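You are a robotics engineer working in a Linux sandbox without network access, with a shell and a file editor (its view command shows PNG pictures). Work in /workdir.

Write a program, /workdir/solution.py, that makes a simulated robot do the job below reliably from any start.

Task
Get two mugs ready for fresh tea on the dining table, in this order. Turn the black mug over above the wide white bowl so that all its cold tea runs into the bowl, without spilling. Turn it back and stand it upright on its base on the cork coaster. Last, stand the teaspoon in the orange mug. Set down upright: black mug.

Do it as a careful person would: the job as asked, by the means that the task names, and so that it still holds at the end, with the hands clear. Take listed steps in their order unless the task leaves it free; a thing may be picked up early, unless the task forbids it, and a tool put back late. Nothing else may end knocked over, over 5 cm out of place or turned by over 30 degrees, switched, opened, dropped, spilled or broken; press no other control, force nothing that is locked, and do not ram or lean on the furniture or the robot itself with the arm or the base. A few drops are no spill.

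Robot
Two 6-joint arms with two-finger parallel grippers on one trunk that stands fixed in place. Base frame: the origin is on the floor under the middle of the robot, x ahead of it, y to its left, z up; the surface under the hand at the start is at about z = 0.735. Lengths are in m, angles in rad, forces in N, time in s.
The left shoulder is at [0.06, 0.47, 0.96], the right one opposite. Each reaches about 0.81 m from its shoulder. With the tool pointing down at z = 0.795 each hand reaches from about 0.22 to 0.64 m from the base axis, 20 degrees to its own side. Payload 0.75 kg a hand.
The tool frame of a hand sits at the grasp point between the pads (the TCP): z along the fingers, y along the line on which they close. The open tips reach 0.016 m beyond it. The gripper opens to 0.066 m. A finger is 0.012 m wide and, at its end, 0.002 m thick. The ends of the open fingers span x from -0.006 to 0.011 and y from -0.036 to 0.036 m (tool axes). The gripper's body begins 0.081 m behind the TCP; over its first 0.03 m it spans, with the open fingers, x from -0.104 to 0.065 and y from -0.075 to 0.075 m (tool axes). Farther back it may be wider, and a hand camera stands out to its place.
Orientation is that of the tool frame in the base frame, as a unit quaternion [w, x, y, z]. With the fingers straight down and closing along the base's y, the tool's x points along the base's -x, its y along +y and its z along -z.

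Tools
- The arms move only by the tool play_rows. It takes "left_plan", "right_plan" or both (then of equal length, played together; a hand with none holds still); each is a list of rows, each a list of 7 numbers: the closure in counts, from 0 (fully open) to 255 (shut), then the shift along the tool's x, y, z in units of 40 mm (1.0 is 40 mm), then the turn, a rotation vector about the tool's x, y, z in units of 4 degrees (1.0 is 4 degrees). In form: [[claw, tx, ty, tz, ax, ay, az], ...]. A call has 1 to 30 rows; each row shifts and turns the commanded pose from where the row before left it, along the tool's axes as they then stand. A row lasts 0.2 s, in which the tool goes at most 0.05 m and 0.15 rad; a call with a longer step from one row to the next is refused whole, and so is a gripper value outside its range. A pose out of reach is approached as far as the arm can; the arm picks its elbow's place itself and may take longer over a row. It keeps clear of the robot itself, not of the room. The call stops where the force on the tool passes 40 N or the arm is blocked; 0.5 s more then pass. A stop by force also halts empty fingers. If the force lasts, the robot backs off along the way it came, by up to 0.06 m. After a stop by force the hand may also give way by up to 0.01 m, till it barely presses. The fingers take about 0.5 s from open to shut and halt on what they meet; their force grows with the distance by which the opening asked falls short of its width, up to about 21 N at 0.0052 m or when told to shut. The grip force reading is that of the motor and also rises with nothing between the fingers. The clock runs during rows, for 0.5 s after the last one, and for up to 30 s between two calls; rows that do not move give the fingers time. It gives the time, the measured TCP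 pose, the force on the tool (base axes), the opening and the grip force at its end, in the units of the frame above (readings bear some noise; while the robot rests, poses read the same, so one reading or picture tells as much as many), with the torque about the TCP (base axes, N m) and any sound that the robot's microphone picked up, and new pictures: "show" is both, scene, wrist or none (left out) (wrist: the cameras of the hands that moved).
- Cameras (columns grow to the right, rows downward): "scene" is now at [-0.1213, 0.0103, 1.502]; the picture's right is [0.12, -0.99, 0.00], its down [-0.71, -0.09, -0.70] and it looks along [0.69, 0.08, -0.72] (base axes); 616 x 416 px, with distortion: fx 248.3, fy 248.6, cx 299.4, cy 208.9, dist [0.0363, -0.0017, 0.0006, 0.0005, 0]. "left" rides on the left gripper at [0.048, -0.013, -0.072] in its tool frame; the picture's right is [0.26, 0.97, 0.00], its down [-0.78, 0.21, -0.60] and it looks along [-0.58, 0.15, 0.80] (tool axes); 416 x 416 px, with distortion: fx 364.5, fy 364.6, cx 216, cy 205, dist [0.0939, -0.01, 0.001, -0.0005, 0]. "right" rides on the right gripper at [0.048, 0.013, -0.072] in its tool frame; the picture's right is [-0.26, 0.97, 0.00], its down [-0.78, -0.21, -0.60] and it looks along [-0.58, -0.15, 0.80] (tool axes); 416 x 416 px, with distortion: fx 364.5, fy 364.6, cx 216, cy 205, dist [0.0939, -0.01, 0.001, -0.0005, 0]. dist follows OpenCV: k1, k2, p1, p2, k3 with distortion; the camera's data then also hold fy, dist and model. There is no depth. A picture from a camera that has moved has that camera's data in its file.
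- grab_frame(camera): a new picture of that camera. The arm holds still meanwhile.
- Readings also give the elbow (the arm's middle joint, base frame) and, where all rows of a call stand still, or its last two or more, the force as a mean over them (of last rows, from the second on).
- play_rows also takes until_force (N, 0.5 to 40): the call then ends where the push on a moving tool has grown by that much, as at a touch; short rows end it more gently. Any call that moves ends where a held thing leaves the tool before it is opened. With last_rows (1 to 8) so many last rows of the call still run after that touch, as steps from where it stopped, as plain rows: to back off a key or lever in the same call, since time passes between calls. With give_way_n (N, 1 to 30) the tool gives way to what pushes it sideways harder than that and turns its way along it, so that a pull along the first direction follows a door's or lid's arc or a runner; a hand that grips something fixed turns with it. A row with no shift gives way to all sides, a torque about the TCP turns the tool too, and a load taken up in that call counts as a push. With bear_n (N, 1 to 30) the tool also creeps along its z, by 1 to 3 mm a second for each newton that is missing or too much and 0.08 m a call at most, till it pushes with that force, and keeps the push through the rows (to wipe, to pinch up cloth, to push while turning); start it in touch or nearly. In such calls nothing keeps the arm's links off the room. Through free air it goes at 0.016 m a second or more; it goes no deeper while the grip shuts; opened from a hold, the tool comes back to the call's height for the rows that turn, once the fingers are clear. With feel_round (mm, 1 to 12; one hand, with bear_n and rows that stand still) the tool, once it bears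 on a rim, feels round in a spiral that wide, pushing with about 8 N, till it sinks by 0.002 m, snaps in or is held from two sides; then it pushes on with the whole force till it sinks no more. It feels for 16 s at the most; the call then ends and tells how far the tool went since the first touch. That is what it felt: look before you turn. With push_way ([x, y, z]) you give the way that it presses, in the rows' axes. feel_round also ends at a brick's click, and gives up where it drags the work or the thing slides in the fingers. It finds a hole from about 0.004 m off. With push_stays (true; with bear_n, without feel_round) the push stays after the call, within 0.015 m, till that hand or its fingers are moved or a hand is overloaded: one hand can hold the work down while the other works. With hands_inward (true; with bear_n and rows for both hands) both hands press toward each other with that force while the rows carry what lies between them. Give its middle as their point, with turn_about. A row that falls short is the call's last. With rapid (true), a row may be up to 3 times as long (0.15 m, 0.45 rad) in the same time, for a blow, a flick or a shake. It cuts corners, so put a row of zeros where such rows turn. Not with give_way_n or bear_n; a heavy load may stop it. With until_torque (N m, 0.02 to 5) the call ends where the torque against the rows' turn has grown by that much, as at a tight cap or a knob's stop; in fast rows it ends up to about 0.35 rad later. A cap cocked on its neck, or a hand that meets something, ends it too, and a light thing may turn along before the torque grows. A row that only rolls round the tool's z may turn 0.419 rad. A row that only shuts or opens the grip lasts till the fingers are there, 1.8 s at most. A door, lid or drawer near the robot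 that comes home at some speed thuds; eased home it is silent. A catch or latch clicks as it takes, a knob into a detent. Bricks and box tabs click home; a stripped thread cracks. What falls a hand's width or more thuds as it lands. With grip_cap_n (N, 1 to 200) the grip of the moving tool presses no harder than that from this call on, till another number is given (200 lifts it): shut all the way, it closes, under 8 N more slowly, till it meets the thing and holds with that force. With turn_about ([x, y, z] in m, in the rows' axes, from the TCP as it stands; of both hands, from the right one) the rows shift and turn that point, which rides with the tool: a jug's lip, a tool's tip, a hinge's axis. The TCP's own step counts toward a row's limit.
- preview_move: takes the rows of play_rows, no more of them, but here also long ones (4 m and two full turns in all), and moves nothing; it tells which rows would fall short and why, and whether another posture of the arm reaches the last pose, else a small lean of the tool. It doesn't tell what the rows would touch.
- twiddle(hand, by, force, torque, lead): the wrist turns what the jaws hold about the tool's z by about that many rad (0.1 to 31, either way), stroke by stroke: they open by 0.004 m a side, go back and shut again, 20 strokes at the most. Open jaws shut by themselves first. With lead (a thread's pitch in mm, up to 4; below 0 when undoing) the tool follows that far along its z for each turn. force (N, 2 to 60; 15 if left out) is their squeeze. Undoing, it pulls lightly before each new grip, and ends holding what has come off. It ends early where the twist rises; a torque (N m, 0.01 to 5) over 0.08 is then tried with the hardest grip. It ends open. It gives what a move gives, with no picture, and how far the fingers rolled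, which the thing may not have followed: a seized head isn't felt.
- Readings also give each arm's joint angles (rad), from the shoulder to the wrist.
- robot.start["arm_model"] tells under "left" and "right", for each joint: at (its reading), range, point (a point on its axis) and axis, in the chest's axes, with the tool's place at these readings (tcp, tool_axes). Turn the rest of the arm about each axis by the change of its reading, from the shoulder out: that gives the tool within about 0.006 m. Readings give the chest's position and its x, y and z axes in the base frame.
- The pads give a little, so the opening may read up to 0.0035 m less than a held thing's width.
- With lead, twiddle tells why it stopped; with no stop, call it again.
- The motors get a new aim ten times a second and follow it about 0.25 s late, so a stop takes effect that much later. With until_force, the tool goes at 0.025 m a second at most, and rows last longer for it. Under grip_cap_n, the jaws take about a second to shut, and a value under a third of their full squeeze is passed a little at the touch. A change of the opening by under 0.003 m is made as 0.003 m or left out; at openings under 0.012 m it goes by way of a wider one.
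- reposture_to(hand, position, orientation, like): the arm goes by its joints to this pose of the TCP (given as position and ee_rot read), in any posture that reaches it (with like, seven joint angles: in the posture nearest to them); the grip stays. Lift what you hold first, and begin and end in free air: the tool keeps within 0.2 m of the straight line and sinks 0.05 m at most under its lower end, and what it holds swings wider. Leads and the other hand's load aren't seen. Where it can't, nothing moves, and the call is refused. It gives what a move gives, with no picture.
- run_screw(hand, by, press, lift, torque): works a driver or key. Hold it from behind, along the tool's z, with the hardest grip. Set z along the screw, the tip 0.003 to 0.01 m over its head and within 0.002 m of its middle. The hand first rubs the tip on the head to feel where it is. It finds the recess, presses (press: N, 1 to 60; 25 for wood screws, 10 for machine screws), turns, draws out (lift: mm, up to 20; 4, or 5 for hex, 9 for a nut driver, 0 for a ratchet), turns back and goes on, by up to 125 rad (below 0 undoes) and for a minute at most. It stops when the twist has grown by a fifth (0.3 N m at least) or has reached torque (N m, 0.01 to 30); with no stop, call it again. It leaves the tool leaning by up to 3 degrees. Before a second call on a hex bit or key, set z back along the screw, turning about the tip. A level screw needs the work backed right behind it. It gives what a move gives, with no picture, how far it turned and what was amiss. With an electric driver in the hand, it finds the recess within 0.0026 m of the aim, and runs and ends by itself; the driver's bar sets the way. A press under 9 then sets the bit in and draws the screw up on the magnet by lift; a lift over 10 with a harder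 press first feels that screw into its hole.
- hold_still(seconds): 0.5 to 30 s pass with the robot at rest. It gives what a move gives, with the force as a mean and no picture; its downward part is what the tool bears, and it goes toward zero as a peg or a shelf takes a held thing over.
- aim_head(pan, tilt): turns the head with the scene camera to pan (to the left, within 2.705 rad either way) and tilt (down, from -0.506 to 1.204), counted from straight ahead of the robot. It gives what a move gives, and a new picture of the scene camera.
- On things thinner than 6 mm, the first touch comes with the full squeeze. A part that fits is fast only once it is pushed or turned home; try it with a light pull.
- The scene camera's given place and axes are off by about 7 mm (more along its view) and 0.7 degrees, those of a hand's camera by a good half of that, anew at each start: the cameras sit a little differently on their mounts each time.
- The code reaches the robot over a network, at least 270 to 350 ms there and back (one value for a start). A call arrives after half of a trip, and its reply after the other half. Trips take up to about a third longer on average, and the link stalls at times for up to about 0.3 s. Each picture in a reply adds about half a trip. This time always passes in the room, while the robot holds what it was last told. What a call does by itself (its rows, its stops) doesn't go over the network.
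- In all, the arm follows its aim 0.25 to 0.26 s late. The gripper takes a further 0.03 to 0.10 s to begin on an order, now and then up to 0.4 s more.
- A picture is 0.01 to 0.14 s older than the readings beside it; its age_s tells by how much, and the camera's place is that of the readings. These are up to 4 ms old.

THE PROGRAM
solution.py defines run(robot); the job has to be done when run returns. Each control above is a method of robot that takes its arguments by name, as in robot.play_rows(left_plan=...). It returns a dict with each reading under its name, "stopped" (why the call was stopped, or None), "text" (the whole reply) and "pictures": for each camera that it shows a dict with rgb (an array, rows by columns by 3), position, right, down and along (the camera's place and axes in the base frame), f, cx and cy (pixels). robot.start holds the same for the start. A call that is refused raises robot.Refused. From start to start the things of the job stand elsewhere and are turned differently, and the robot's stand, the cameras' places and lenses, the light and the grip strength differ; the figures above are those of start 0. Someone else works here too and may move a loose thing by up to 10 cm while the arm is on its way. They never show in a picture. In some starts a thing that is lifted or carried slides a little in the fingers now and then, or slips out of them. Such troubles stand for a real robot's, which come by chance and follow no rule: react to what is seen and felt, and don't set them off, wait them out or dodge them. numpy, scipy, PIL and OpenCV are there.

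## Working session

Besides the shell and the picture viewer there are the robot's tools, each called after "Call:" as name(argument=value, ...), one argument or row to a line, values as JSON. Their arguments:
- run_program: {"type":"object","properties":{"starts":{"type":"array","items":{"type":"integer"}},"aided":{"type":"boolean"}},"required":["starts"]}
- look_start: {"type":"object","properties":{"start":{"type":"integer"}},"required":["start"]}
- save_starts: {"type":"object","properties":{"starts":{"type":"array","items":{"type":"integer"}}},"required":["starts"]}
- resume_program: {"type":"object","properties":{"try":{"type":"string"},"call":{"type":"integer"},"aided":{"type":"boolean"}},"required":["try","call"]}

Start 0 reads:
t: 0.0
left_position: [0.2729, 0.0988, 1.1102]
left_ee_rot: [-0.003, 0.0, 1.0, 0.004]
left_ft_force: [-0.1, 0.4, 0.0]
left_wrist_torque: [0.04, 0.03, -0.01]
left_grip_width: 0.0659
left_grasp_force: 0.0
left_joint angles: [1.051, 0.279, 0.0, 1.028, 0.0, 1.845, 1.049]
left_elbow: [0.1301, 0.3489, 1.232]
right_position: [0.3302, -0.1269, 1.0555]
right_ee_rot: [-0.004, -0.001, 1.0, -0.004]
right_ft_force: [-0.4, 1.0, -0.1]
right_wrist_torque: [-0.01, 0.07, -0.02]
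right_grip_width: 0.0659
right_grasp_force: 0.1
right_joint angles: [0.902, 0.279, 0.0, 1.215, 0.002, 1.662, 0.901]
right_elbow: [0.147, -0.3602, 1.2319]
chest position: [0.0001, 0.0, 0.9601]
chest axes: [[1.0, 0.0, 0.0], [0.0, 1.0, 0.0], [0.0, 0.0, 1.0]]
head pan, tilt: [0.12, 0.799]
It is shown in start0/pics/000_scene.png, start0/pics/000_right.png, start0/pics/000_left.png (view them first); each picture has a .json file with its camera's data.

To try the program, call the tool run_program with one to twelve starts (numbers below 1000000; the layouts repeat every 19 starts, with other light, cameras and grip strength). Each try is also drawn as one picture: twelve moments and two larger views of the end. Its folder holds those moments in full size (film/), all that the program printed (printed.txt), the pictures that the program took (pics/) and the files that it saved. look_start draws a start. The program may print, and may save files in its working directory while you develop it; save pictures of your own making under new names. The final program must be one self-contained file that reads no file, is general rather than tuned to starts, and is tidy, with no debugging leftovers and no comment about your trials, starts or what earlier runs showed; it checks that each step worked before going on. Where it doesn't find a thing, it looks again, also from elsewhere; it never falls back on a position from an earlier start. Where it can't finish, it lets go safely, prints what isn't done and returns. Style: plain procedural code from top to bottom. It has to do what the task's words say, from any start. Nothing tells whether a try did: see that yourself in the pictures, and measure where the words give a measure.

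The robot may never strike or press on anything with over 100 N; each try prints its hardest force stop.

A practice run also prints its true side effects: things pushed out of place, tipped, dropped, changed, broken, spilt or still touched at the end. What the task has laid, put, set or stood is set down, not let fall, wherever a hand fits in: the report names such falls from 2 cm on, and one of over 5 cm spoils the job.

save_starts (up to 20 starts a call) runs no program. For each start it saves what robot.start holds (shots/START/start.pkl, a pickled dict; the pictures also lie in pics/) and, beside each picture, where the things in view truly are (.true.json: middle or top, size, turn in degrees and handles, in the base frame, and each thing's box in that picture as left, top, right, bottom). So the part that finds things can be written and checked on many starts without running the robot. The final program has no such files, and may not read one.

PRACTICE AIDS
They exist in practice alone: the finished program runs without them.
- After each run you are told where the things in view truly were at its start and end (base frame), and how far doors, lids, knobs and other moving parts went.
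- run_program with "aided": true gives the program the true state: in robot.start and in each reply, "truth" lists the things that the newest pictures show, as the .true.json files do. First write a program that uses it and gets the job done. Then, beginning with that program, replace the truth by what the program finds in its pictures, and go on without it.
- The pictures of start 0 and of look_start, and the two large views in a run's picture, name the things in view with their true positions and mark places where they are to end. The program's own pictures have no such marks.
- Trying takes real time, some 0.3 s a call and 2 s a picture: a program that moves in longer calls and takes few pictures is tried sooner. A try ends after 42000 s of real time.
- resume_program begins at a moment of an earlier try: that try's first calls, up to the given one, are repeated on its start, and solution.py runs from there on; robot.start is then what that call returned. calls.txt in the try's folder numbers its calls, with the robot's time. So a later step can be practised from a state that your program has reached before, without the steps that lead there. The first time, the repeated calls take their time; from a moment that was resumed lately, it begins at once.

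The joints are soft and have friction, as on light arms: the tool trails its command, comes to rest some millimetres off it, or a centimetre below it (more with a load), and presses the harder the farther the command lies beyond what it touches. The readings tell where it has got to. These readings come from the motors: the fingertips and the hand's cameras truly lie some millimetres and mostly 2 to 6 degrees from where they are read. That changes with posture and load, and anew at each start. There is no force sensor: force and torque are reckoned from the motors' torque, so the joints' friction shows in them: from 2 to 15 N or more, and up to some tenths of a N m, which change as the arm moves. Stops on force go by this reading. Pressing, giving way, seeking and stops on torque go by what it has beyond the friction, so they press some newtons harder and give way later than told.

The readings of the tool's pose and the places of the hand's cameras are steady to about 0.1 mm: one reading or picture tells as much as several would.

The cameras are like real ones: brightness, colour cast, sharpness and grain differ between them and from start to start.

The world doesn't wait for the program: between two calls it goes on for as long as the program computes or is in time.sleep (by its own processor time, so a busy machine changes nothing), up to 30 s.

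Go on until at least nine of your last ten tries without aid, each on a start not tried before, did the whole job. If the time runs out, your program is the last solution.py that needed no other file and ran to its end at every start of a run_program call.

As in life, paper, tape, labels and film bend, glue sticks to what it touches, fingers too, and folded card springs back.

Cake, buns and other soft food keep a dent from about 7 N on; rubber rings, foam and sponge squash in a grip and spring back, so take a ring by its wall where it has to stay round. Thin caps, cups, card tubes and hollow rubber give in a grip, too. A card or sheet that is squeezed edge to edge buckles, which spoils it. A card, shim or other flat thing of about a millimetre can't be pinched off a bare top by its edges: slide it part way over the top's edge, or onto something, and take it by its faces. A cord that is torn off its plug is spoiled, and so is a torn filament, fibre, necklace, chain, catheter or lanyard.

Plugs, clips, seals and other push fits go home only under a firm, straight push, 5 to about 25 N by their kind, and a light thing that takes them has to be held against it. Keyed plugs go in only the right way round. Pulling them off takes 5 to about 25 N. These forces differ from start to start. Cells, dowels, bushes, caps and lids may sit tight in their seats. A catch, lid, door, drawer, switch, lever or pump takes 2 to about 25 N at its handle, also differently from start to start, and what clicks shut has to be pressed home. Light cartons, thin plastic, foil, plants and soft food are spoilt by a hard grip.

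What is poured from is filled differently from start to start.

```bash
cd /workdir; ls -laR . | head -50; cat start0/pics/*.json; nproc; python3 -c "import cv2, scipy, numpy; print(cv2.__version__, scipy.__version__, numpy.__version__)"; pip list 2>/dev/null
```

```text
.:
total 16
drwxr-xr-x  4 agent agent 4096 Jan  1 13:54 .
drwxr-xr-x 22 root  root  4096 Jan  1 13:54 ..
drwxr-xr-x  2 agent agent 4096 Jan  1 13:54 pics
drwxr-xr-x  3 agent agent 4096 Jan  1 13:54 start0

./pics:
total 8
drwxr-xr-x 2 agent agent 4096 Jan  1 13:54 .
drwxr-xr-x 4 agent agent 4096 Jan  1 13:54 ..

./start0:
total 12
drwxr-xr-x 3 agent agent 4096 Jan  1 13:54 .
drwxr-xr-x 4 agent agent 4096 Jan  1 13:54 ..
drwxr-xr-x 2 agent agent 4096 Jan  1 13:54 pics

./start0/pics:
total 880
drwxr-xr-x 2 agent agent   4096 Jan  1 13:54 .
drwxr-xr-x 3 agent agent   4096 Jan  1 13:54 ..
-rw-r--r-- 1 agent agent    273 Jan  1  1970 000_left.json
-rw-r--r-- 1 agent agent 225985 Jan  1  1970 000_left.png
-rw-r--r-- 1 agent agent    276 Jan  1  1970 000_right.json
-rw-r--r-- 1 agent agent 237968 Jan  1  1970 000_right.png
-rw-r--r-- 1 agent agent    276 Jan  1  1970 000_scene.json
-rw-r--r-- 1 agent agent 409499 Jan  1  1970 000_scene.png
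{"position": [0.2262, 0.0858, 1.1827], "right": [-0.2563, 0.9665, 0.009], "down": [0.7785, 0.2009, 0.5947], "along": [0.5729, 0.1595, -0.8039], "f": 364.5, "cx": 216.0, "cy": 205.0, "fy": 364.6, "dist": [0.0939, -0.01, 0.001, -0.0005, 0], "model": "radial", "age_s": 0.098}{"position": [0.2812, -0.1137, 1.1272], "right": [0.2542, 0.9671, -0.0108], "down": [0.781, -0.1986, 0.5922], "along": [0.5705, -0.1589, -0.8058], "f": 364.5, "cx": 216.0, "cy": 205.0, "fy": 364.6, "dist": [0.0939, -0.01, 0.001, -0.0005, 0], "model": "radial", "age_s": 0.106}{"position": [-0.1213, 0.0103, 1.502], "right": [0.1195, -0.9928, 0.0], "down": [-0.7121, -0.0857, -0.6969], "along": [0.6919, 0.0833, -0.7172], "f": 248.3, "cx": 299.4, "cy": 208.9, "fy": 248.6, "dist": [0.0363, -0.0017, 0.0006, 0.0005, 0], "model": "radial", "age_s": 0.104}2
4.12.0 1.16.1 2.3.5
```

View /workdir/start0/pics/000_scene.png

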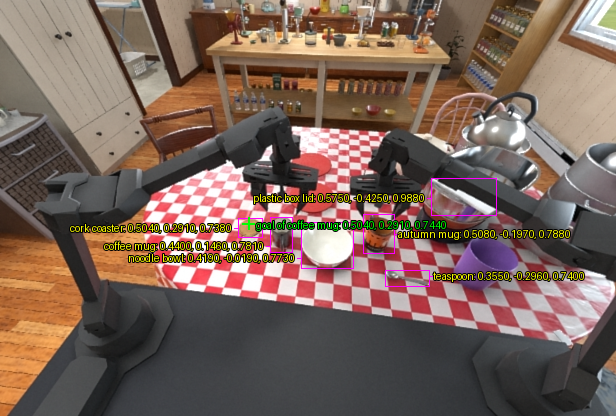

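View /workdir/start0/pics/000_right.png

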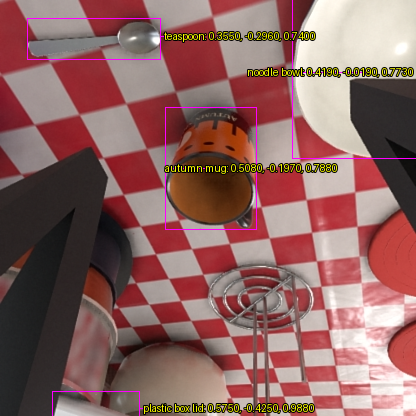

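View /workdir/start0/pics/000_left.png

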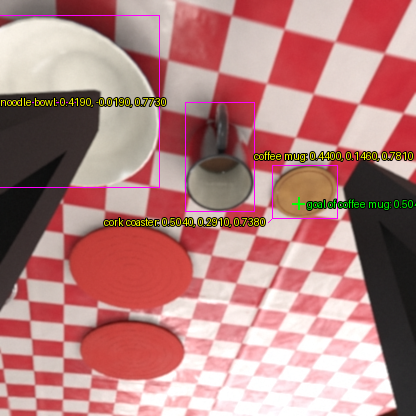

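Call:
save_starts(
  starts=[0,1,2,3,4,5,6,7,8,9,10,11,12,13,14,15,16,17,18],
)

```text
shots/0: start.pkl, pics/000_scene.true.json, pics/000_right.true.json, pics/000_left.true.json
shots/1: start.pkl, pics/000_scene.true.json, pics/000_right.true.json, pics/000_left.true.json
shots/2: start.pkl, pics/000_scene.true.json, pics/000_right.true.json, pics/000_left.true.json
shots/3: start.pkl, pics/000_scene.true.json, pics/000_right.true.json, pics/000_left.true.json
shots/4: start.pkl, pics/000_scene.true.json, pics/000_right.true.json, pics/000_left.true.json
shots/5: start.pkl, pics/000_scene.true.json, pics/000_right.true.json, pics/000_left.true.json
shots/6: start.pkl, pics/000_scene.true.json, pics/000_right.true.json, pics/000_left.true.json
shots/7: start.pkl, pics/000_scene.true.json, pics/000_right.true.json, pics/000_left.true.json
shots/8: start.pkl, pics/000_scene.true.json, pics/000_right.true.json, pics/000_left.true.json
shots/9: start.pkl, pics/000_scene.true.json, pics/000_right.true.json, pics/000_left.true.json
shots/10: start.pkl, pics/000_scene.true.json, pics/000_right.true.json, pics/000_left.true.json
shots/11: start.pkl, pics/000_scene.true.json, pics/000_right.true.json, pics/000_left.true.json
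shots/12: start.pkl, pics/000_scene.true.json, pics/000_right.true.json, pics/000_left.true.json
shots/13: start.pkl, pics/000_scene.true.json, pics/000_right.true.json, pics/000_left.true.json
shots/14: start.pkl, pics/000_scene.true.json, pics/000_right.true.json, pics/000_left.true.json
shots/15: start.pkl, pics/000_scene.true.json, pics/000_right.true.json, pics/000_left.true.json
shots/16: start.pkl, pics/000_scene.true.json, pics/000_right.true.json, pics/000_left.true.json
shots/17: start.pkl, pics/000_scene.true.json, pics/000_right.true.json, pics/000_left.true.json
shots/18: start.pkl, pics/000_scene.true.json, pics/000_right.true.json, pics/000_left.true.json
```

```bash
cd /workdir; ls shots/0 shots/0/pics; cat shots/0/pics/*.true.json; python3 -c "
import pickle
d=pickle.load(open('shots/0/start.pkl','rb'))
for k,v in d.items():
    if k=='pictures':
        for c,p in v.items(): print(c,{a:(b if a!='rgb' else b.shape) for a,b in p.items()})
    else: print(k,':',v)
"
```

```text
shots/0:
pics
start.pkl

shots/0/pics:
000_left.json
000_left.png
000_left.true.json
000_right.json
000_right.png
000_right.true.json
000_scene.json
000_scene.png
000_scene.true.json
{"time_s": 0.0, "things": [{"name": "coffee mug", "centre": [0.44, 0.146, 0.781], "size": [0.117, 0.078, 0.092], "yaw": -170.0, "tilt": 0, "foot_top_z": [0.735, 0.827], "handles": [[0.389, 0.137, 0.787]], "box": [185, 102, 254, 211]}, {"name": "noodle bowl", "centre": [0.419, -0.019, 0.773], "size": [0.18, 0.171, 0.076], "yaw": -172.0, "tilt": 0, "foot_top_z": [0.735, 0.811], "box": [-5, 15, 159, 187]}, {"name": "cork coaster", "centre": [0.504, 0.291, 0.738], "size": [0.094, 0.094, 0.006], "yaw": -117.0, "tilt": 0, "foot_top_z": [0.735, 0.741], "box": [272, 165, 337, 218]}, {"name": "teaspoon", "centre":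 [0.355, -0.296, 0.74], "size": [0.029, 0.137, 0.011], "yaw": -7.0, "tilt": 0, "foot_top_z": [0.735, 0.746]}, {"name": "autumn mug", "centre": [0.508, -0.197, 0.788], "size": [0.125, 0.086, 0.105], "yaw": 16.0, "tilt": 0, "foot_top_z": [0.735, 0.84], "handles": [[0.561, -0.181, 0.795]]}, {"name": "plastic box lid", "centre": [0.575, -0.425, 0.988], "size": [0.13, 0.25, 0.012], "yaw": 130.0, "tilt": 0, "foot_top_z": [0.982, 0.994]}]}{"time_s": 0.0, "things": [{"name": "coffee mug", "centre": [0.44, 0.146, 0.781], "size": [0.117, 0.078, 0.092], "yaw": -170.0, "tilt": 0, "foot_top_z": [0.735, 0.827], "handles": [[0.389, 0.137, 0.787]]}, {"name": "noodle bowl", "centre": [0.419, -0.019, 0.773], "size": [0.18, 0.171, 0.076], "yaw": -172.0, "tilt": 0, "foot_top_z": [0.735, 0.811], "box": [292, -17, 438, 158]}, {"name": "cork coaster", "centre": [0.504, 0.291, 0.738], "size": [0.094, 0.094, 0.006], "yaw": -117.0, "tilt": 0, "foot_top_z": [0.735, 0.741]}, {"name": "teaspoon", "centre": [0.355, -0.296, 0.74], "size": [0.029, 0.137, 0.011], "yaw": -7.0, "tilt": 0, "foot_top_z": [0.735, 0.746], "box": [27, 18, 160, 59]}, {"name": "autumn mug", "centre": [0.508, -0.197, 0.788], "size": [0.125, 0.086, 0.105], "yaw": 16.0, "tilt": 0, "foot_top_z": [0.735, 0.84], "handles": [[0.561, -0.181, 0.795]], "box": [165, 107, 256, 229]}, {"name": "plastic box lid", "centre": [0.575, -0.425, 0.988], "size": [0.13, 0.25, 0.012], "yaw": 130.0, "tilt": 0, "foot_top_z": [0.982, 0.994], "box": [52, 391, 139, 426]}]}{"time_s": 0.0, "things": [{"name": "coffee mug", "centre": [0.44, 0.146, 0.781], "size": [0.117, 0.078, 0.092], "yaw": -170.0, "tilt": 0, "foot_top_z": [0.735, 0.827], "handles": [[0.389, 0.137, 0.787]], "box": [270, 217, 292, 252]}, {"name": "noodle bowl", "centre": [0.419, -0.019, 0.773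], "size": [0.18, 0.171, 0.076], "yaw": -172.0, "tilt": 0, "foot_top_z": [0.735, 0.811], "box": [301, 222, 353, 268]}, {"name": "cork coaster", "centre": [0.504, 0.291, 0.738], "size": [0.094, 0.094, 0.006], "yaw": -117.0, "tilt": 0, "foot_top_z": [0.735, 0.741], "box": [238, 218, 262, 237]}, {"name": "teaspoon", "centre": [0.355, -0.296, 0.74], "size": [0.029, 0.137, 0.011], "yaw": -7.0, "tilt": 0, "foot_top_z": [0.735, 0.746], "box": [385, 270, 429, 286]}, {"name": "autumn mug", "centre": [0.508, -0.197, 0.788], "size": [0.125, 0.086, 0.105], "yaw": 16.0, "tilt": 0, "foot_top_z": [0.735, 0.84], "handles": [[0.561, -0.181, 0.795]], "box": [363, 214, 394, 253]}, {"name": "plastic box lid", "centre": [0.575, -0.425, 0.988], "size": [0.13, 0.25, 0.012], "yaw": 130.0, "tilt": 0, "foot_top_z": [0.982, 0.994], "box": [431, 178, 496, 215]}]}stopped : None
text : t: 0.0
left_position: [0.2729, 0.0988, 1.1102]
left_ee_rot: [-0.003, 0.0, 1.0, 0.004]
left_ft_force: [-0.1, 0.4, 0.0]
left_wrist_torque: [0.04, 0.03, -0.01]
left_grip_width: 0.0659
left_grasp_force: 0.0
left_joint angles: [1.051, 0.279, 0.0, 1.028, 0.0, 1.845, 1.049]
left_elbow: [0.1301, 0.3489, 1.232]
right_position: [0.3302, -0.1269, 1.0555]
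right_ee_rot: [-0.004, -0.001, 1.0, -0.004]
right_ft_force: [-0.4, 1.0, -0.1]
right_wrist_torque: [-0.01, 0.07, -0.02]
right_grip_width: 0.0659
right_grasp_force: 0.1
right_joint angles: [0.902, 0.279, 0.0, 1.215, 0.002, 1.662, 0.901]
right_elbow: [0.147, -0.3602, 1.2319]
chest position: [0.0001, 0.0, 0.9601]
chest axes: [[1.0, 0.0, 0.0], [0.0, 1.0, 0.0], [0.0, 0.0, 1.0]]
head pan, tilt: [0.12, 0.799]
t : 0.0
left_position : [0.2729, 0.0988, 1.1102]
left_ee_rot : [-0.003, 0.0, 1.0, 0.004]
left_ft_force : [-0.1, 0.4, 0.0]
left_wrist_torque : [0.04, 0.03, -0.01]
left_grip_width : 0.0659
left_grasp_force : 0.0
left_joint angles : [1.051, 0.279, 0.0, 1.028, 0.0, 1.845, 1.049]
left_elbow : [0.1301, 0.3489, 1.232]
right_position : [0.3302, -0.1269, 1.0555]
right_ee_rot : [-0.004, -0.001, 1.0, -0.004]
right_ft_force : [-0.4, 1.0, -0.1]
right_wrist_torque : [-0.01, 0.07, -0.02]
right_grip_width : 0.0659
right_grasp_force : 0.1
right_joint angles : [0.902, 0.279, 0.0, 1.215, 0.002, 1.662, 0.901]
right_elbow : [0.147, -0.3602, 1.2319]
chest position : [0.0001, 0.0, 0.9601]
chest axes : [[1.0, 0.0, 0.0], [0.0, 1.0, 0.0], [0.0, 0.0, 1.0]]
head pan, tilt : [0.12, 0.799]
scene {'position': array([-0.1213,  0.0103,  1.502 ]), 'right': array([ 0.1195, -0.9928,  0.    ]), 'down': array([-0.7121, -0.0857, -0.6969]), 'along': array([ 0.6919,  0.0833, -0.7172]), 'f': 248.3, 'cx': 299.4, 'cy': 208.9, 'fy': 248.6, 'dist': array([ 0.0363, -0.0017,  0.0006,  0.0005,  0.    ]), 'model': 'radial', 'age_s': 0.104, 'rgb': (416, 616, 3)}
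right {'position': array([ 0.2812, -0.1137,  1.1272]), 'right': array([ 0.2542,  0.9671, -0.0108]), 'down': array([ 0.781 , -0.1986,  0.5922]), 'along': array([ 0.5705, -0.1589, -0.8058]), 'f': 364.5, 'cx': 216.0, 'cy': 205.0, 'fy': 364.6, 'dist': array([ 0.0939, -0.01  ,  0.001 , -0.0005,  0.    ]), 'model': 'radial', 'age_s': 0.106, 'rgb': (416, 416, 3)}
left {'position': array([0.2262, 0.0858, 1.1827]), 'right': array([-0.2563,  0.9665,  0.009 ]), 'down': array([0.7785, 0.2009, 0.5947]), 'along': array([ 0.5729,  0.1595, -0.8039]), 'f': 364.5, 'cx': 216.0, 'cy': 205.0, 'fy': 364.6, 'dist': array([ 0.0939, -0.01  ,  0.001 , -0.0005,  0.    ]), 'model': 'radial', 'age_s': 0.098, 'rgb': (416, 416, 3)}
arm_model : {'left': {'at': [1.04982, 0.2796, 0.0, 1.02817, 0.00087, 1.84411, 1.04894], 'range': [[-3.05433, 3.05433], [-1.81514, 1.22173], [0.0, 0.0], [0.03491, 3.10669], [-3.05433, 3.05433], [-1.8326, 2.19911], [-3.05433, 3.05433]], 'point': [[0.06, 0.47, -0.048], [0.06, 0.47, 0.0], [0.06, 0.47, 0.0], [0.1297, 0.3485, 0.2719], [0.2258, 0.181, 0.3239], [0.2739, 0.0973, 0.3499], [0.2733, 0.0982, 0.2452]], 'axis': [[0.0, 0.0, -1.0], [0.8673, 0.4977, 0.0], [0.0, 0.0, 0.0], [0.8673, 0.4977, 0.0], [-0.4806, 0.8375, -0.26], [0.8674, 0.4975, -0.0008], [0.0058, -0.0085, 0.9999]], 'slides': [False, False, False, False, False, False, False], 'tcp': [0.2728, 0.099, 0.1502], 'tool_axes': [[-1.0, 0.0003, 0.005], [0.0004, 1.0, 0.0085], [-0.005, 0.0085, -1.0]]}, 'right': {'at': [0.90286, 0.2789, 0.0, 1.21388, 0.00209, 1.66138, 0.90076], 'range': [[-3.05433, 3.05433], [-1.81514, 1.22173], [0.0, 0.0], [0.03491, 3.10669], [-3.05433, 3.05433], [-1.8326, 2.19911], [-3.05433, 3.05433]], 'point': [[0.06, -0.47, -0.0481], [0.06, -0.47, 0.0], [0.06, -0.47, 0.0], [0.1466, -0.3602, 0.272], [0.2701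, -0.2037, 0.2876], [0.3319, -0.1254, 0.2953], [0.3309, -0.1263, 0.1906]], 'axis': [[0.0, 0.0, 1.0], [-0.7851, 0.6194, 0.0], [0.0, 0.0, 0.0], [-0.7851, 0.6194, 0.0], [0.6175, 0.7827, 0.0778], [-0.7852, 0.6193, 0.002], [-0.0094, -0.0087, -0.9999]], 'slides': [False, False, False, False, False, False, False], 'tcp': [0.3301, -0.1271, 0.0956], 'tool_axes': [[-1.0, -0.0013, 0.0086], [-0.0014, 1.0, -0.0087], [-0.0086, -0.0087, -0.9999]]}}
```

```bash
cd /workdir; mkdir -p v; cat > show.py <<'E'
import json,pickle,numpy as np,cv2
for s in range(19):
    d=pickle.load(open(f'shots/{s}/start.pkl','rb'))
    T={}
    for c in ['scene','left','right']:
        for t in json.load(open(f'shots/{s}/pics/000_{c}.true.json'))['things']: T[t['name']]=t
    print('---',s,d['left_position'],d['right_position'],d['head pan, tilt'],d['chest position'], d['pictures']['scene']['position'], d['pictures']['scene']['f'])
    for n,t in T.items(): print('   ',n,t['centre'],t['size'],t['yaw'],t['foot_top_z'],t.get('handles'))
ims=[]
for s in range(19):
    d=pickle.load(open(f'shots/{s}/start.pkl','rb'))
    im=np.hstack([d['pictures'][c]['rgb'] for c in ['scene','left','right']])[...,::-1].copy()
    cv2.putText(im,str(s),(5,25),0,1,(0,255,0),2)
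    ims.append(im)
for i in range(0,19,3):
    cv2.imwrite(f'v/st{i}.png',np.vstack(ims[i:i+3]))
E
python3 show.py
```

```text
--- 0 [0.2729, 0.0988, 1.1102] [0.3302, -0.1269, 1.0555] [0.12, 0.799] [0.0001, 0.0, 0.9601] [-0.1213  0.0103  1.502 ] 248.3
    coffee mug [0.44, 0.146, 0.781] [0.117, 0.078, 0.092] -170.0 [0.735, 0.827] [[0.389, 0.137, 0.787]]
    noodle bowl [0.419, -0.019, 0.773] [0.18, 0.171, 0.076] -172.0 [0.735, 0.811] None
    cork coaster [0.504, 0.291, 0.738] [0.094, 0.094, 0.006] -117.0 [0.735, 0.741] None
    teaspoon [0.355, -0.296, 0.74] [0.029, 0.137, 0.011] -7.0 [0.735, 0.746] None
    autumn mug [0.508, -0.197, 0.788] [0.125, 0.086, 0.105] 16.0 [0.735, 0.84] [[0.561, -0.181, 0.795]]
    plastic box lid [0.575, -0.425, 0.988] [0.13, 0.25, 0.012] 130.0 [0.982, 0.994] None
--- 1 [0.3312, 0.1264, 1.056] [0.3208, -0.1501, 1.0568] [0.202, 0.894] [-0.0001, -0.0002, 0.9602] [-0.1276  0.0163  1.4942] 277.4
    coffee mug [0.477, 0.201, 0.781] [0.117, 0.078, 0.092] -50.0 [0.735, 0.827] [[0.51, 0.161, 0.787]]
    noodle bowl [0.435, -0.007, 0.773] [0.18, 0.171, 0.076] 1.0 [0.735, 0.811] None
    cork coaster [0.621, 0.27, 0.738] [0.094, 0.094, 0.006] 110.0 [0.735, 0.741] None
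    teaspoon [0.371, -0.232, 0.74] [0.029, 0.137, 0.011] -29.0 [0.735, 0.746] None
    autumn mug [0.527, -0.172, 0.788] [0.125, 0.086, 0.105] 16.0 [0.735, 0.84] [[0.58, -0.157, 0.795]]
    oilcloth clip [0.232, -0.38, 0.723] [0.026, 0.039, 0.028] 90.0 [0.709, 0.737] None
    plastic box lid [0.625, -0.425, 0.988] [0.13, 0.25, 0.012] 130.0 [0.982, 0.994] None
--- 2 [0.2837, 0.0609, 1.0546] [0.294, -0.1974, 1.1403] [-0.396, 0.763] [-0.0001, 0.0, 0.9602] [-0.1257 -0.034   1.5052] 243.5
    coffee mug [0.324, -0.025, 0.781] [0.117, 0.078, 0.092] 151.0 [0.735, 0.827] [[0.279, 0.0, 0.787]]
    noodle bowl [0.543, -0.065, 0.773] [0.18, 0.171, 0.076] -109.0 [0.735, 0.811] None
    cork coaster [0.537, 0.224, 0.738] [0.094, 0.094, 0.006] 15.0 [0.735, 0.741] None
    teaspoon [0.332, -0.351, 0.74] [0.029, 0.137, 0.011] 61.0 [0.735, 0.746] None
    autumn mug [0.578, -0.272, 0.788] [0.125, 0.086, 0.105] 116.0 [0.735, 0.84] [[0.554, -0.222, 0.795]]
--- 3 [0.2786, 0.0807, 1.0553] [0.3081, -0.175, 1.1121] [-0.283, 0.941] [-0.0002, -0.0, 0.96] [-0.132  -0.0218  1.4905] 303.1
    coffee mug [0.298, 0.166, 0.781] [0.117, 0.078, 0.092] -134.0 [0.735, 0.827] [[0.263, 0.128, 0.787]]
    noodle bowl [0.479, -0.022, 0.773] [0.18, 0.171, 0.076] -172.0 [0.735, 0.811] None
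    cork coaster [0.536, 0.163, 0.738] [0.094, 0.094, 0.006] -156.0 [0.735, 0.741] None
    teaspoon [0.359, -0.289, 0.74] [0.029, 0.137, 0.011] -51.0 [0.735, 0.746] None
    autumn mug [0.525, -0.226, 0.788] [0.125, 0.086, 0.105] -102.0 [0.735, 0.84] [[0.513, -0.28, 0.795]]
    plastic box lid [0.625, -0.425, 0.988] [0.13, 0.25, 0.012] 130.0 [0.982, 0.994] None
    oilcloth clip [0.232, -0.38, 0.723] [0.026, 0.039, 0.028] 90.0 [0.709, 0.737] None
--- 4 [0.3185, 0.1552, 1.0562] [0.2855, -0.0492, 1.0547] [0.12, 0.984] [-0.0, 0.0002, 0.9601] [-0.1323  0.009   1.4871] 301.8
    coffee mug [0.539, 0.254, 0.781] [0.117, 0.078, 0.092] -24.0 [0.735, 0.827] [[0.586, 0.234, 0.787]]
    noodle bowl [0.553, 0.013, 0.773] [0.18, 0.171, 0.076] -9.0 [0.735, 0.811] None
    cork coaster [0.586, 0.389, 0.738] [0.094, 0.094, 0.006] 1.0 [0.735, 0.741] None
    teaspoon [0.386, -0.123, 0.74] [0.029, 0.137, 0.011] -162.0 [0.735, 0.746] None
    autumn mug [0.618, -0.162, 0.788] [0.125, 0.086, 0.105] 162.0 [0.735, 0.84] [[0.566, -0.145, 0.795]]
    oilcloth clip [0.282, -0.33, 0.723] [0.026, 0.039, 0.028] 90.0 [0.709, 0.737] None
--- 5 [0.3308, 0.1283, 1.0555] [0.27, -0.1059, 1.112] [0.028, 0.696] [0.0002, 0.0, 0.9599] [-0.1157  0.0024  1.5112] 234.6
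    coffee mug [0.349, 0.066, 0.781] [0.117, 0.078, 0.092] 157.0 [0.735, 0.827] [[0.302, 0.086, 0.787]]
    noodle bowl [0.593, 0.056, 0.773] [0.18, 0.171, 0.076] 176.0 [0.735, 0.811] None
    cork coaster [0.485, 0.294, 0.738] [0.094, 0.094, 0.006] -132.0 [0.735, 0.741] None
    teaspoon [0.444, -0.297, 0.74] [0.029, 0.137, 0.011] 163.0 [0.735, 0.746] None
    autumn mug [0.625, -0.234, 0.788] [0.125, 0.086, 0.105] -170.0 [0.735, 0.84] [[0.57, -0.243, 0.795]]
--- 6 [0.2752, 0.093, 1.0559] [0.2905, -0.2031, 1.1497] [-0.209, 0.99] [0.0001, -0.0, 0.9602] [-0.1339 -0.0155  1.4866] 316.0
    coffee mug [0.415, 0.151, 0.781] [0.117, 0.078, 0.092] 43.0 [0.735, 0.827] [[0.452, 0.185, 0.787]]
    noodle bowl [0.448, -0.071, 0.773] [0.18, 0.171, 0.076] -88.0 [0.735, 0.811] None
    cork coaster [0.565, 0.315, 0.738] [0.094, 0.094, 0.006] -67.0 [0.735, 0.741] None
    teaspoon [0.414, -0.41, 0.74] [0.029, 0.137, 0.011] -40.0 [0.735, 0.746] None
    autumn mug [0.515, -0.256, 0.788] [0.125, 0.086, 0.105] 173.0 [0.735, 0.84] [[0.459, -0.249, 0.795]]
--- 7 [0.2791, 0.0809, 1.0562] [0.3082, -0.1747, 1.0992] [-0.009, 0.871] [0.0001, -0.0002, 0.96] [-1.247e-01 -7.000e-04  1.496e+00] 316.5
    coffee mug [0.311, 0.125, 0.781] [0.117, 0.078, 0.092] 106.0 [0.735, 0.827] [[0.297, 0.174, 0.787]]
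    noodle bowl [0.498, 0.035, 0.773] [0.18, 0.171, 0.076] 0.0 [0.735, 0.811] None
    cork coaster [0.63, 0.262, 0.738] [0.094, 0.094, 0.006] 176.0 [0.735, 0.741] None
    teaspoon [0.353, -0.274, 0.74] [0.029, 0.137, 0.011] -56.0 [0.735, 0.746] None
    autumn mug [0.537, -0.208, 0.788] [0.125, 0.086, 0.105] -164.0 [0.735, 0.84] [[0.484, -0.224, 0.795]]
    plastic box lid [0.625, -0.425, 0.988] [0.13, 0.25, 0.012] 130.0 [0.982, 0.994] None
    oilcloth clip [0.232, -0.38, 0.723] [0.026, 0.039, 0.028] 90.0 [0.709, 0.737] None
--- 8 [0.2771, 0.0861, 1.0547] [0.2989, -0.1894, 1.1284] [0.073, 0.894] [-0.0002, -0.0001, 0.9599] [-0.1261  0.0059  1.4942] 264.6
    coffee mug [0.401, 0.169, 0.781] [0.117, 0.078, 0.092] 74.0 [0.735, 0.827] [[0.416, 0.218, 0.787]]
    noodle bowl [0.509, -0.017, 0.773] [0.18, 0.171, 0.076] 171.0 [0.735, 0.811] None
    cork coaster [0.554, 0.176, 0.738] [0.094, 0.094, 0.006] -116.0 [0.735, 0.741] None
    teaspoon [0.301, -0.324, 0.74] [0.029, 0.137, 0.011] -164.0 [0.735, 0.746] None
    autumn mug [0.604, -0.2, 0.788] [0.125, 0.086, 0.105] -148.0 [0.735, 0.84] [[0.557, -0.229, 0.795]]
    plastic box lid [0.625, -0.425, 0.988] [0.13, 0.25, 0.012] 130.0 [0.982, 0.994] None
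    oilcloth clip [0.232, -0.38, 0.723] [0.026, 0.039, 0.028] 90.0 [0.709, 0.737] None
--- 9 [0.2763, 0.0893, 1.0564] [0.3212, -0.1494, 1.0562] [-0.148, 0.813] [-0.0001, 0.0001, 0.9599] [-0.1185 -0.0132  1.4967] 253.6
    coffee mug [0.385, 0.17, 0.781] [0.117, 0.078, 0.092] 132.0 [0.735, 0.827] [[0.351, 0.208, 0.787]]
    noodle bowl [0.422, -0.028, 0.773] [0.18, 0.171, 0.076] -71.0 [0.735, 0.811] None
    cork coaster [0.553, 0.162, 0.738] [0.094, 0.094, 0.006] -62.0 [0.735, 0.741] None
    teaspoon [0.458, -0.283, 0.74] [0.029, 0.137, 0.011] -17.0 [0.735, 0.746] None
    autumn mug [0.615, -0.208, 0.788] [0.125, 0.086, 0.105] 113.0 [0.735, 0.84] [[0.594, -0.157, 0.795]]
    oilcloth clip [0.232, -0.38, 0.723] [0.026, 0.039, 0.028] 90.0 [0.709, 0.737] None
    plastic box lid [0.625, -0.425, 0.988] [0.13, 0.25, 0.012] 130.0 [0.982, 0.994] None
--- 10 [0.2825, 0.0661, 1.0558] [0.3009, -0.1872, 1.1164] [-0.002, 0.766] [-0.0001, -0.0001, 0.96] [-1.1760e-01 -1.0000e-04  1.5037e+00] 269.9
    coffee mug [0.327, 0.149, 0.781] [0.117, 0.078, 0.092] -150.0 [0.735, 0.827] [[0.282, 0.123, 0.787]]
    noodle bowl [0.537, -0.02, 0.773] [0.18, 0.171, 0.076] 26.0 [0.735, 0.811] None
    cork coaster [0.53, 0.204, 0.738] [0.094, 0.094, 0.006] -59.0 [0.735, 0.741] None
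    teaspoon [0.298, -0.297, 0.74] [0.029, 0.137, 0.011] -167.0 [0.735, 0.746] None
    autumn mug [0.558, -0.231, 0.788] [0.125, 0.086, 0.105] -72.0 [0.735, 0.84] [[0.574, -0.283, 0.795]]
    plastic box lid [0.625, -0.425, 0.988] [0.13, 0.25, 0.012] 130.0 [0.982, 0.994] None
    oilcloth clip [0.232, -0.38, 0.723] [0.026, 0.039, 0.028] 90.0 [0.709, 0.737] None
--- 11 [0.3143, 0.1638, 1.0568] [0.3114, -0.1683, 1.1064] [0.099, 0.808] [-0.0, 0.0001, 0.9597] [-0.1194  0.0087  1.4991] 307.6
    coffee mug [0.399, 0.207, 0.781] [0.117, 0.078, 0.092] -73.0 [0.735, 0.827] [[0.414, 0.158, 0.787]]
    noodle bowl [0.412, 0.005, 0.773] [0.18, 0.171, 0.076] 80.0 [0.735, 0.811] None
    cork coaster [0.665, 0.261, 0.738] [0.094, 0.094, 0.006] 25.0 [0.735, 0.741] None
    teaspoon [0.395, -0.279, 0.74] [0.029, 0.137, 0.011] 3.0 [0.735, 0.746] None
    autumn mug [0.577, -0.235, 0.788] [0.125, 0.086, 0.105] 24.0 [0.735, 0.84] [[0.628, -0.213, 0.795]]
    plastic box lid [0.625, -0.425, 0.988] [0.13, 0.25, 0.012] 130.0 [0.982, 0.994] None
    oilcloth clip [0.232, -0.38, 0.723] [0.026, 0.039, 0.028] 90.0 [0.709, 0.737] None
--- 12 [0.3124, 0.1676, 1.0572] [0.329, -0.1315, 1.0563] [-0.066, 0.777] [0.0001, -0.0001, 0.9598] [-0.1197 -0.0059  1.504 ] 320.5
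    coffee mug [0.357, 0.144, 0.781] [0.117, 0.078, 0.092] -110.0 [0.735, 0.827] [[0.339, 0.096, 0.787]]
    noodle bowl [0.551, -0.001, 0.773] [0.18, 0.171, 0.076] -79.0 [0.735, 0.811] None
    cork coaster [0.508, 0.393, 0.738] [0.094, 0.094, 0.006] 173.0 [0.735, 0.741] None
    teaspoon [0.318, -0.136, 0.74] [0.029, 0.137, 0.011] 94.0 [0.735, 0.746] None
    autumn mug [0.588, -0.239, 0.788] [0.125, 0.086, 0.105] -130.0 [0.735, 0.84] [[0.552, -0.282, 0.795]]
    plastic box lid [0.625, -0.375, 0.988] [0.13, 0.25, 0.012] 130.0 [0.982, 0.994] None
    oilcloth clip [0.232, -0.33, 0.723] [0.026, 0.039, 0.028] 90.0 [0.709, 0.737] None
    plastic tub [0.445, -0.46, 0.805] [0.124, 0.118, 0.14] 90.0 [0.735, 0.875] None
--- 13 [0.3205, 0.15, 1.056] [0.3249, -0.1412, 1.0563] [-0.091, 0.759] [-0.0001, 0.0001, 0.96] [-0.1189 -0.0079  1.5055] 271.4
    coffee mug [0.331, 0.179, 0.781] [0.117, 0.078, 0.092] -34.0 [0.735, 0.827] [[0.374, 0.15, 0.787]]
    noodle bowl [0.472, -0.022, 0.773] [0.18, 0.171, 0.076] 15.0 [0.735, 0.811] None
    cork coaster [0.625, 0.295, 0.738] [0.094, 0.094, 0.006] -86.0 [0.735, 0.741] None
    teaspoon [0.338, -0.287, 0.74] [0.029, 0.137, 0.011] 67.0 [0.735, 0.746] None
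    autumn mug [0.566, -0.228, 0.788] [0.125, 0.086, 0.105] -12.0 [0.735, 0.84] [[0.62, -0.24, 0.795]]
    oilcloth clip [0.232, -0.38, 0.723] [0.026, 0.039, 0.028] 90.0 [0.709, 0.737] None
    plastic box lid [0.625, -0.425, 0.988] [0.13, 0.25, 0.012] 130.0 [0.982, 0.994] None
--- 14 [0.2692, 0.1097, 1.0805] [0.3132, -0.1647, 1.0567] [-0.023, 0.934] [-0.0, 0.0, 0.96] [-0.1286 -0.0018  1.491 ] 319.3
    coffee mug [0.425, 0.186, 0.781] [0.117, 0.078, 0.092] -148.0 [0.735, 0.827] [[0.382, 0.159, 0.787]]
    noodle bowl [0.46, -0.028, 0.773] [0.18, 0.171, 0.076] 167.0 [0.735, 0.811] None
    cork coaster [0.626, 0.309, 0.738] [0.094, 0.094, 0.006] 117.0 [0.735, 0.741] None
    teaspoon [0.404, -0.244, 0.74] [0.029, 0.137, 0.011] 153.0 [0.735, 0.746] None
    autumn mug [0.625, -0.242, 0.788] [0.125, 0.086, 0.105] 14.0 [0.735, 0.84] [[0.679, -0.229, 0.795]]
    oilcloth clip [0.232, -0.38, 0.723] [0.026, 0.039, 0.028] 90.0 [0.709, 0.737] None
    plastic box lid [0.625, -0.425, 0.988] [0.13, 0.25, 0.012] 130.0 [0.982, 0.994] None
    plastic tub [0.445, -0.51, 0.805] [0.124, 0.118, 0.14] 90.0 [0.735, 0.875] None
--- 15 [0.2629, 0.122, 1.1044] [0.2728, -0.0978, 1.0559] [0.269, 0.866] [-0.0001, 0.0, 0.9597] [-0.1273  0.022   1.4964] 304.0
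    coffee mug [0.309, 0.138, 0.781] [0.117, 0.078, 0.092] -139.0 [0.735, 0.827] [[0.27, 0.105, 0.787]]
    noodle bowl [0.539, 0.043, 0.773] [0.18, 0.171, 0.076] 159.0 [0.735, 0.811] None
    cork coaster [0.489, 0.336, 0.738] [0.094, 0.094, 0.006] -132.0 [0.735, 0.741] None
    teaspoon [0.428, -0.268, 0.74] [0.029, 0.137, 0.011] -95.0 [0.735, 0.746] None
    autumn mug [0.631, -0.22, 0.788] [0.125, 0.086, 0.105] 8.0 [0.735, 0.84] [[0.686, -0.212, 0.795]]
    oilcloth clip [0.232, -0.38, 0.723] [0.026, 0.039, 0.028] 90.0 [0.709, 0.737] None
--- 16 [0.2756, 0.0925, 1.099] [0.3301, -0.128, 1.0557] [-0.145, 0.983] [0.0003, -0.0001, 0.96] [-0.1324 -0.0108  1.4873] 287.0
    coffee mug [0.327, 0.145, 0.781] [0.117, 0.078, 0.092] 38.0 [0.735, 0.827] [[0.367, 0.177, 0.787]]
    noodle bowl [0.537, -0.027, 0.773] [0.18, 0.171, 0.076] -73.0 [0.735, 0.811] None
    cork coaster [0.576, 0.194, 0.738] [0.094, 0.094, 0.006] -93.0 [0.735, 0.741] None
    teaspoon [0.357, -0.176, 0.74] [0.029, 0.137, 0.011] 173.0 [0.735, 0.746] None
    autumn mug [0.506, -0.233, 0.788] [0.125, 0.086, 0.105] -85.0 [0.735, 0.84] [[0.51, -0.288, 0.795]]
    oilcloth clip [0.232, -0.38, 0.723] [0.026, 0.039, 0.028] 90.0 [0.709, 0.737] None
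    plastic box lid [0.625, -0.425, 0.988] [0.13, 0.25, 0.012] 130.0 [0.982, 0.994] None
--- 17 [0.2748, 0.0932, 1.056] [0.3132, -0.165, 1.0566] [-0.161, 0.794] [0.0, -0.0001, 0.9602] [-0.1215 -0.0139  1.5024] 301.6
    coffee mug [0.353, 0.243, 0.781] [0.117, 0.078, 0.092] -151.0 [0.735, 0.827] [[0.308, 0.218, 0.787]]
    noodle bowl [0.409, -0.025, 0.773] [0.18, 0.171, 0.076] 160.0 [0.735, 0.811] None
    cork coaster [0.631, 0.281, 0.738] [0.094, 0.094, 0.006] -126.0 [0.735, 0.741] None
    teaspoon [0.422, -0.216, 0.74] [0.029, 0.137, 0.011] -137.0 [0.735, 0.746] None
    autumn mug [0.629, -0.241, 0.788] [0.125, 0.086, 0.105] 163.0 [0.735, 0.84] [[0.576, -0.224, 0.795]]
    oilcloth clip [0.232, -0.38, 0.723] [0.026, 0.039, 0.028] 90.0 [0.709, 0.737] None
    plastic box lid [0.625, -0.425, 0.988] [0.13, 0.25, 0.012] 130.0 [0.982, 0.994] None
--- 18 [0.3175, 0.1567, 1.0554] [0.2825, -0.0647, 1.0552] [0.028, 0.745] [-0.0, 0.0, 0.9598] [-0.118   0.0026  1.5069] 314.5
    coffee mug [0.354, 0.211, 0.781] [0.117, 0.078, 0.092] -8.0 [0.735, 0.827] [[0.405, 0.204, 0.787]]
    noodle bowl [0.417, 0.032, 0.773] [0.18, 0.171, 0.076] 5.0 [0.735, 0.811] None
    cork coaster [0.581, 0.352, 0.738] [0.094, 0.094, 0.006] 115.0 [0.735, 0.741] None
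    teaspoon [0.389, -0.218, 0.74] [0.029, 0.137, 0.011] -131.0 [0.735, 0.746] None
    autumn mug [0.552, -0.182, 0.788] [0.125, 0.086, 0.105] 166.0 [0.735, 0.84] [[0.498, -0.168, 0.795]]
    oilcloth clip [0.232, -0.33, 0.723] [0.026, 0.039, 0.028] 90.0 [0.709, 0.737] None
```

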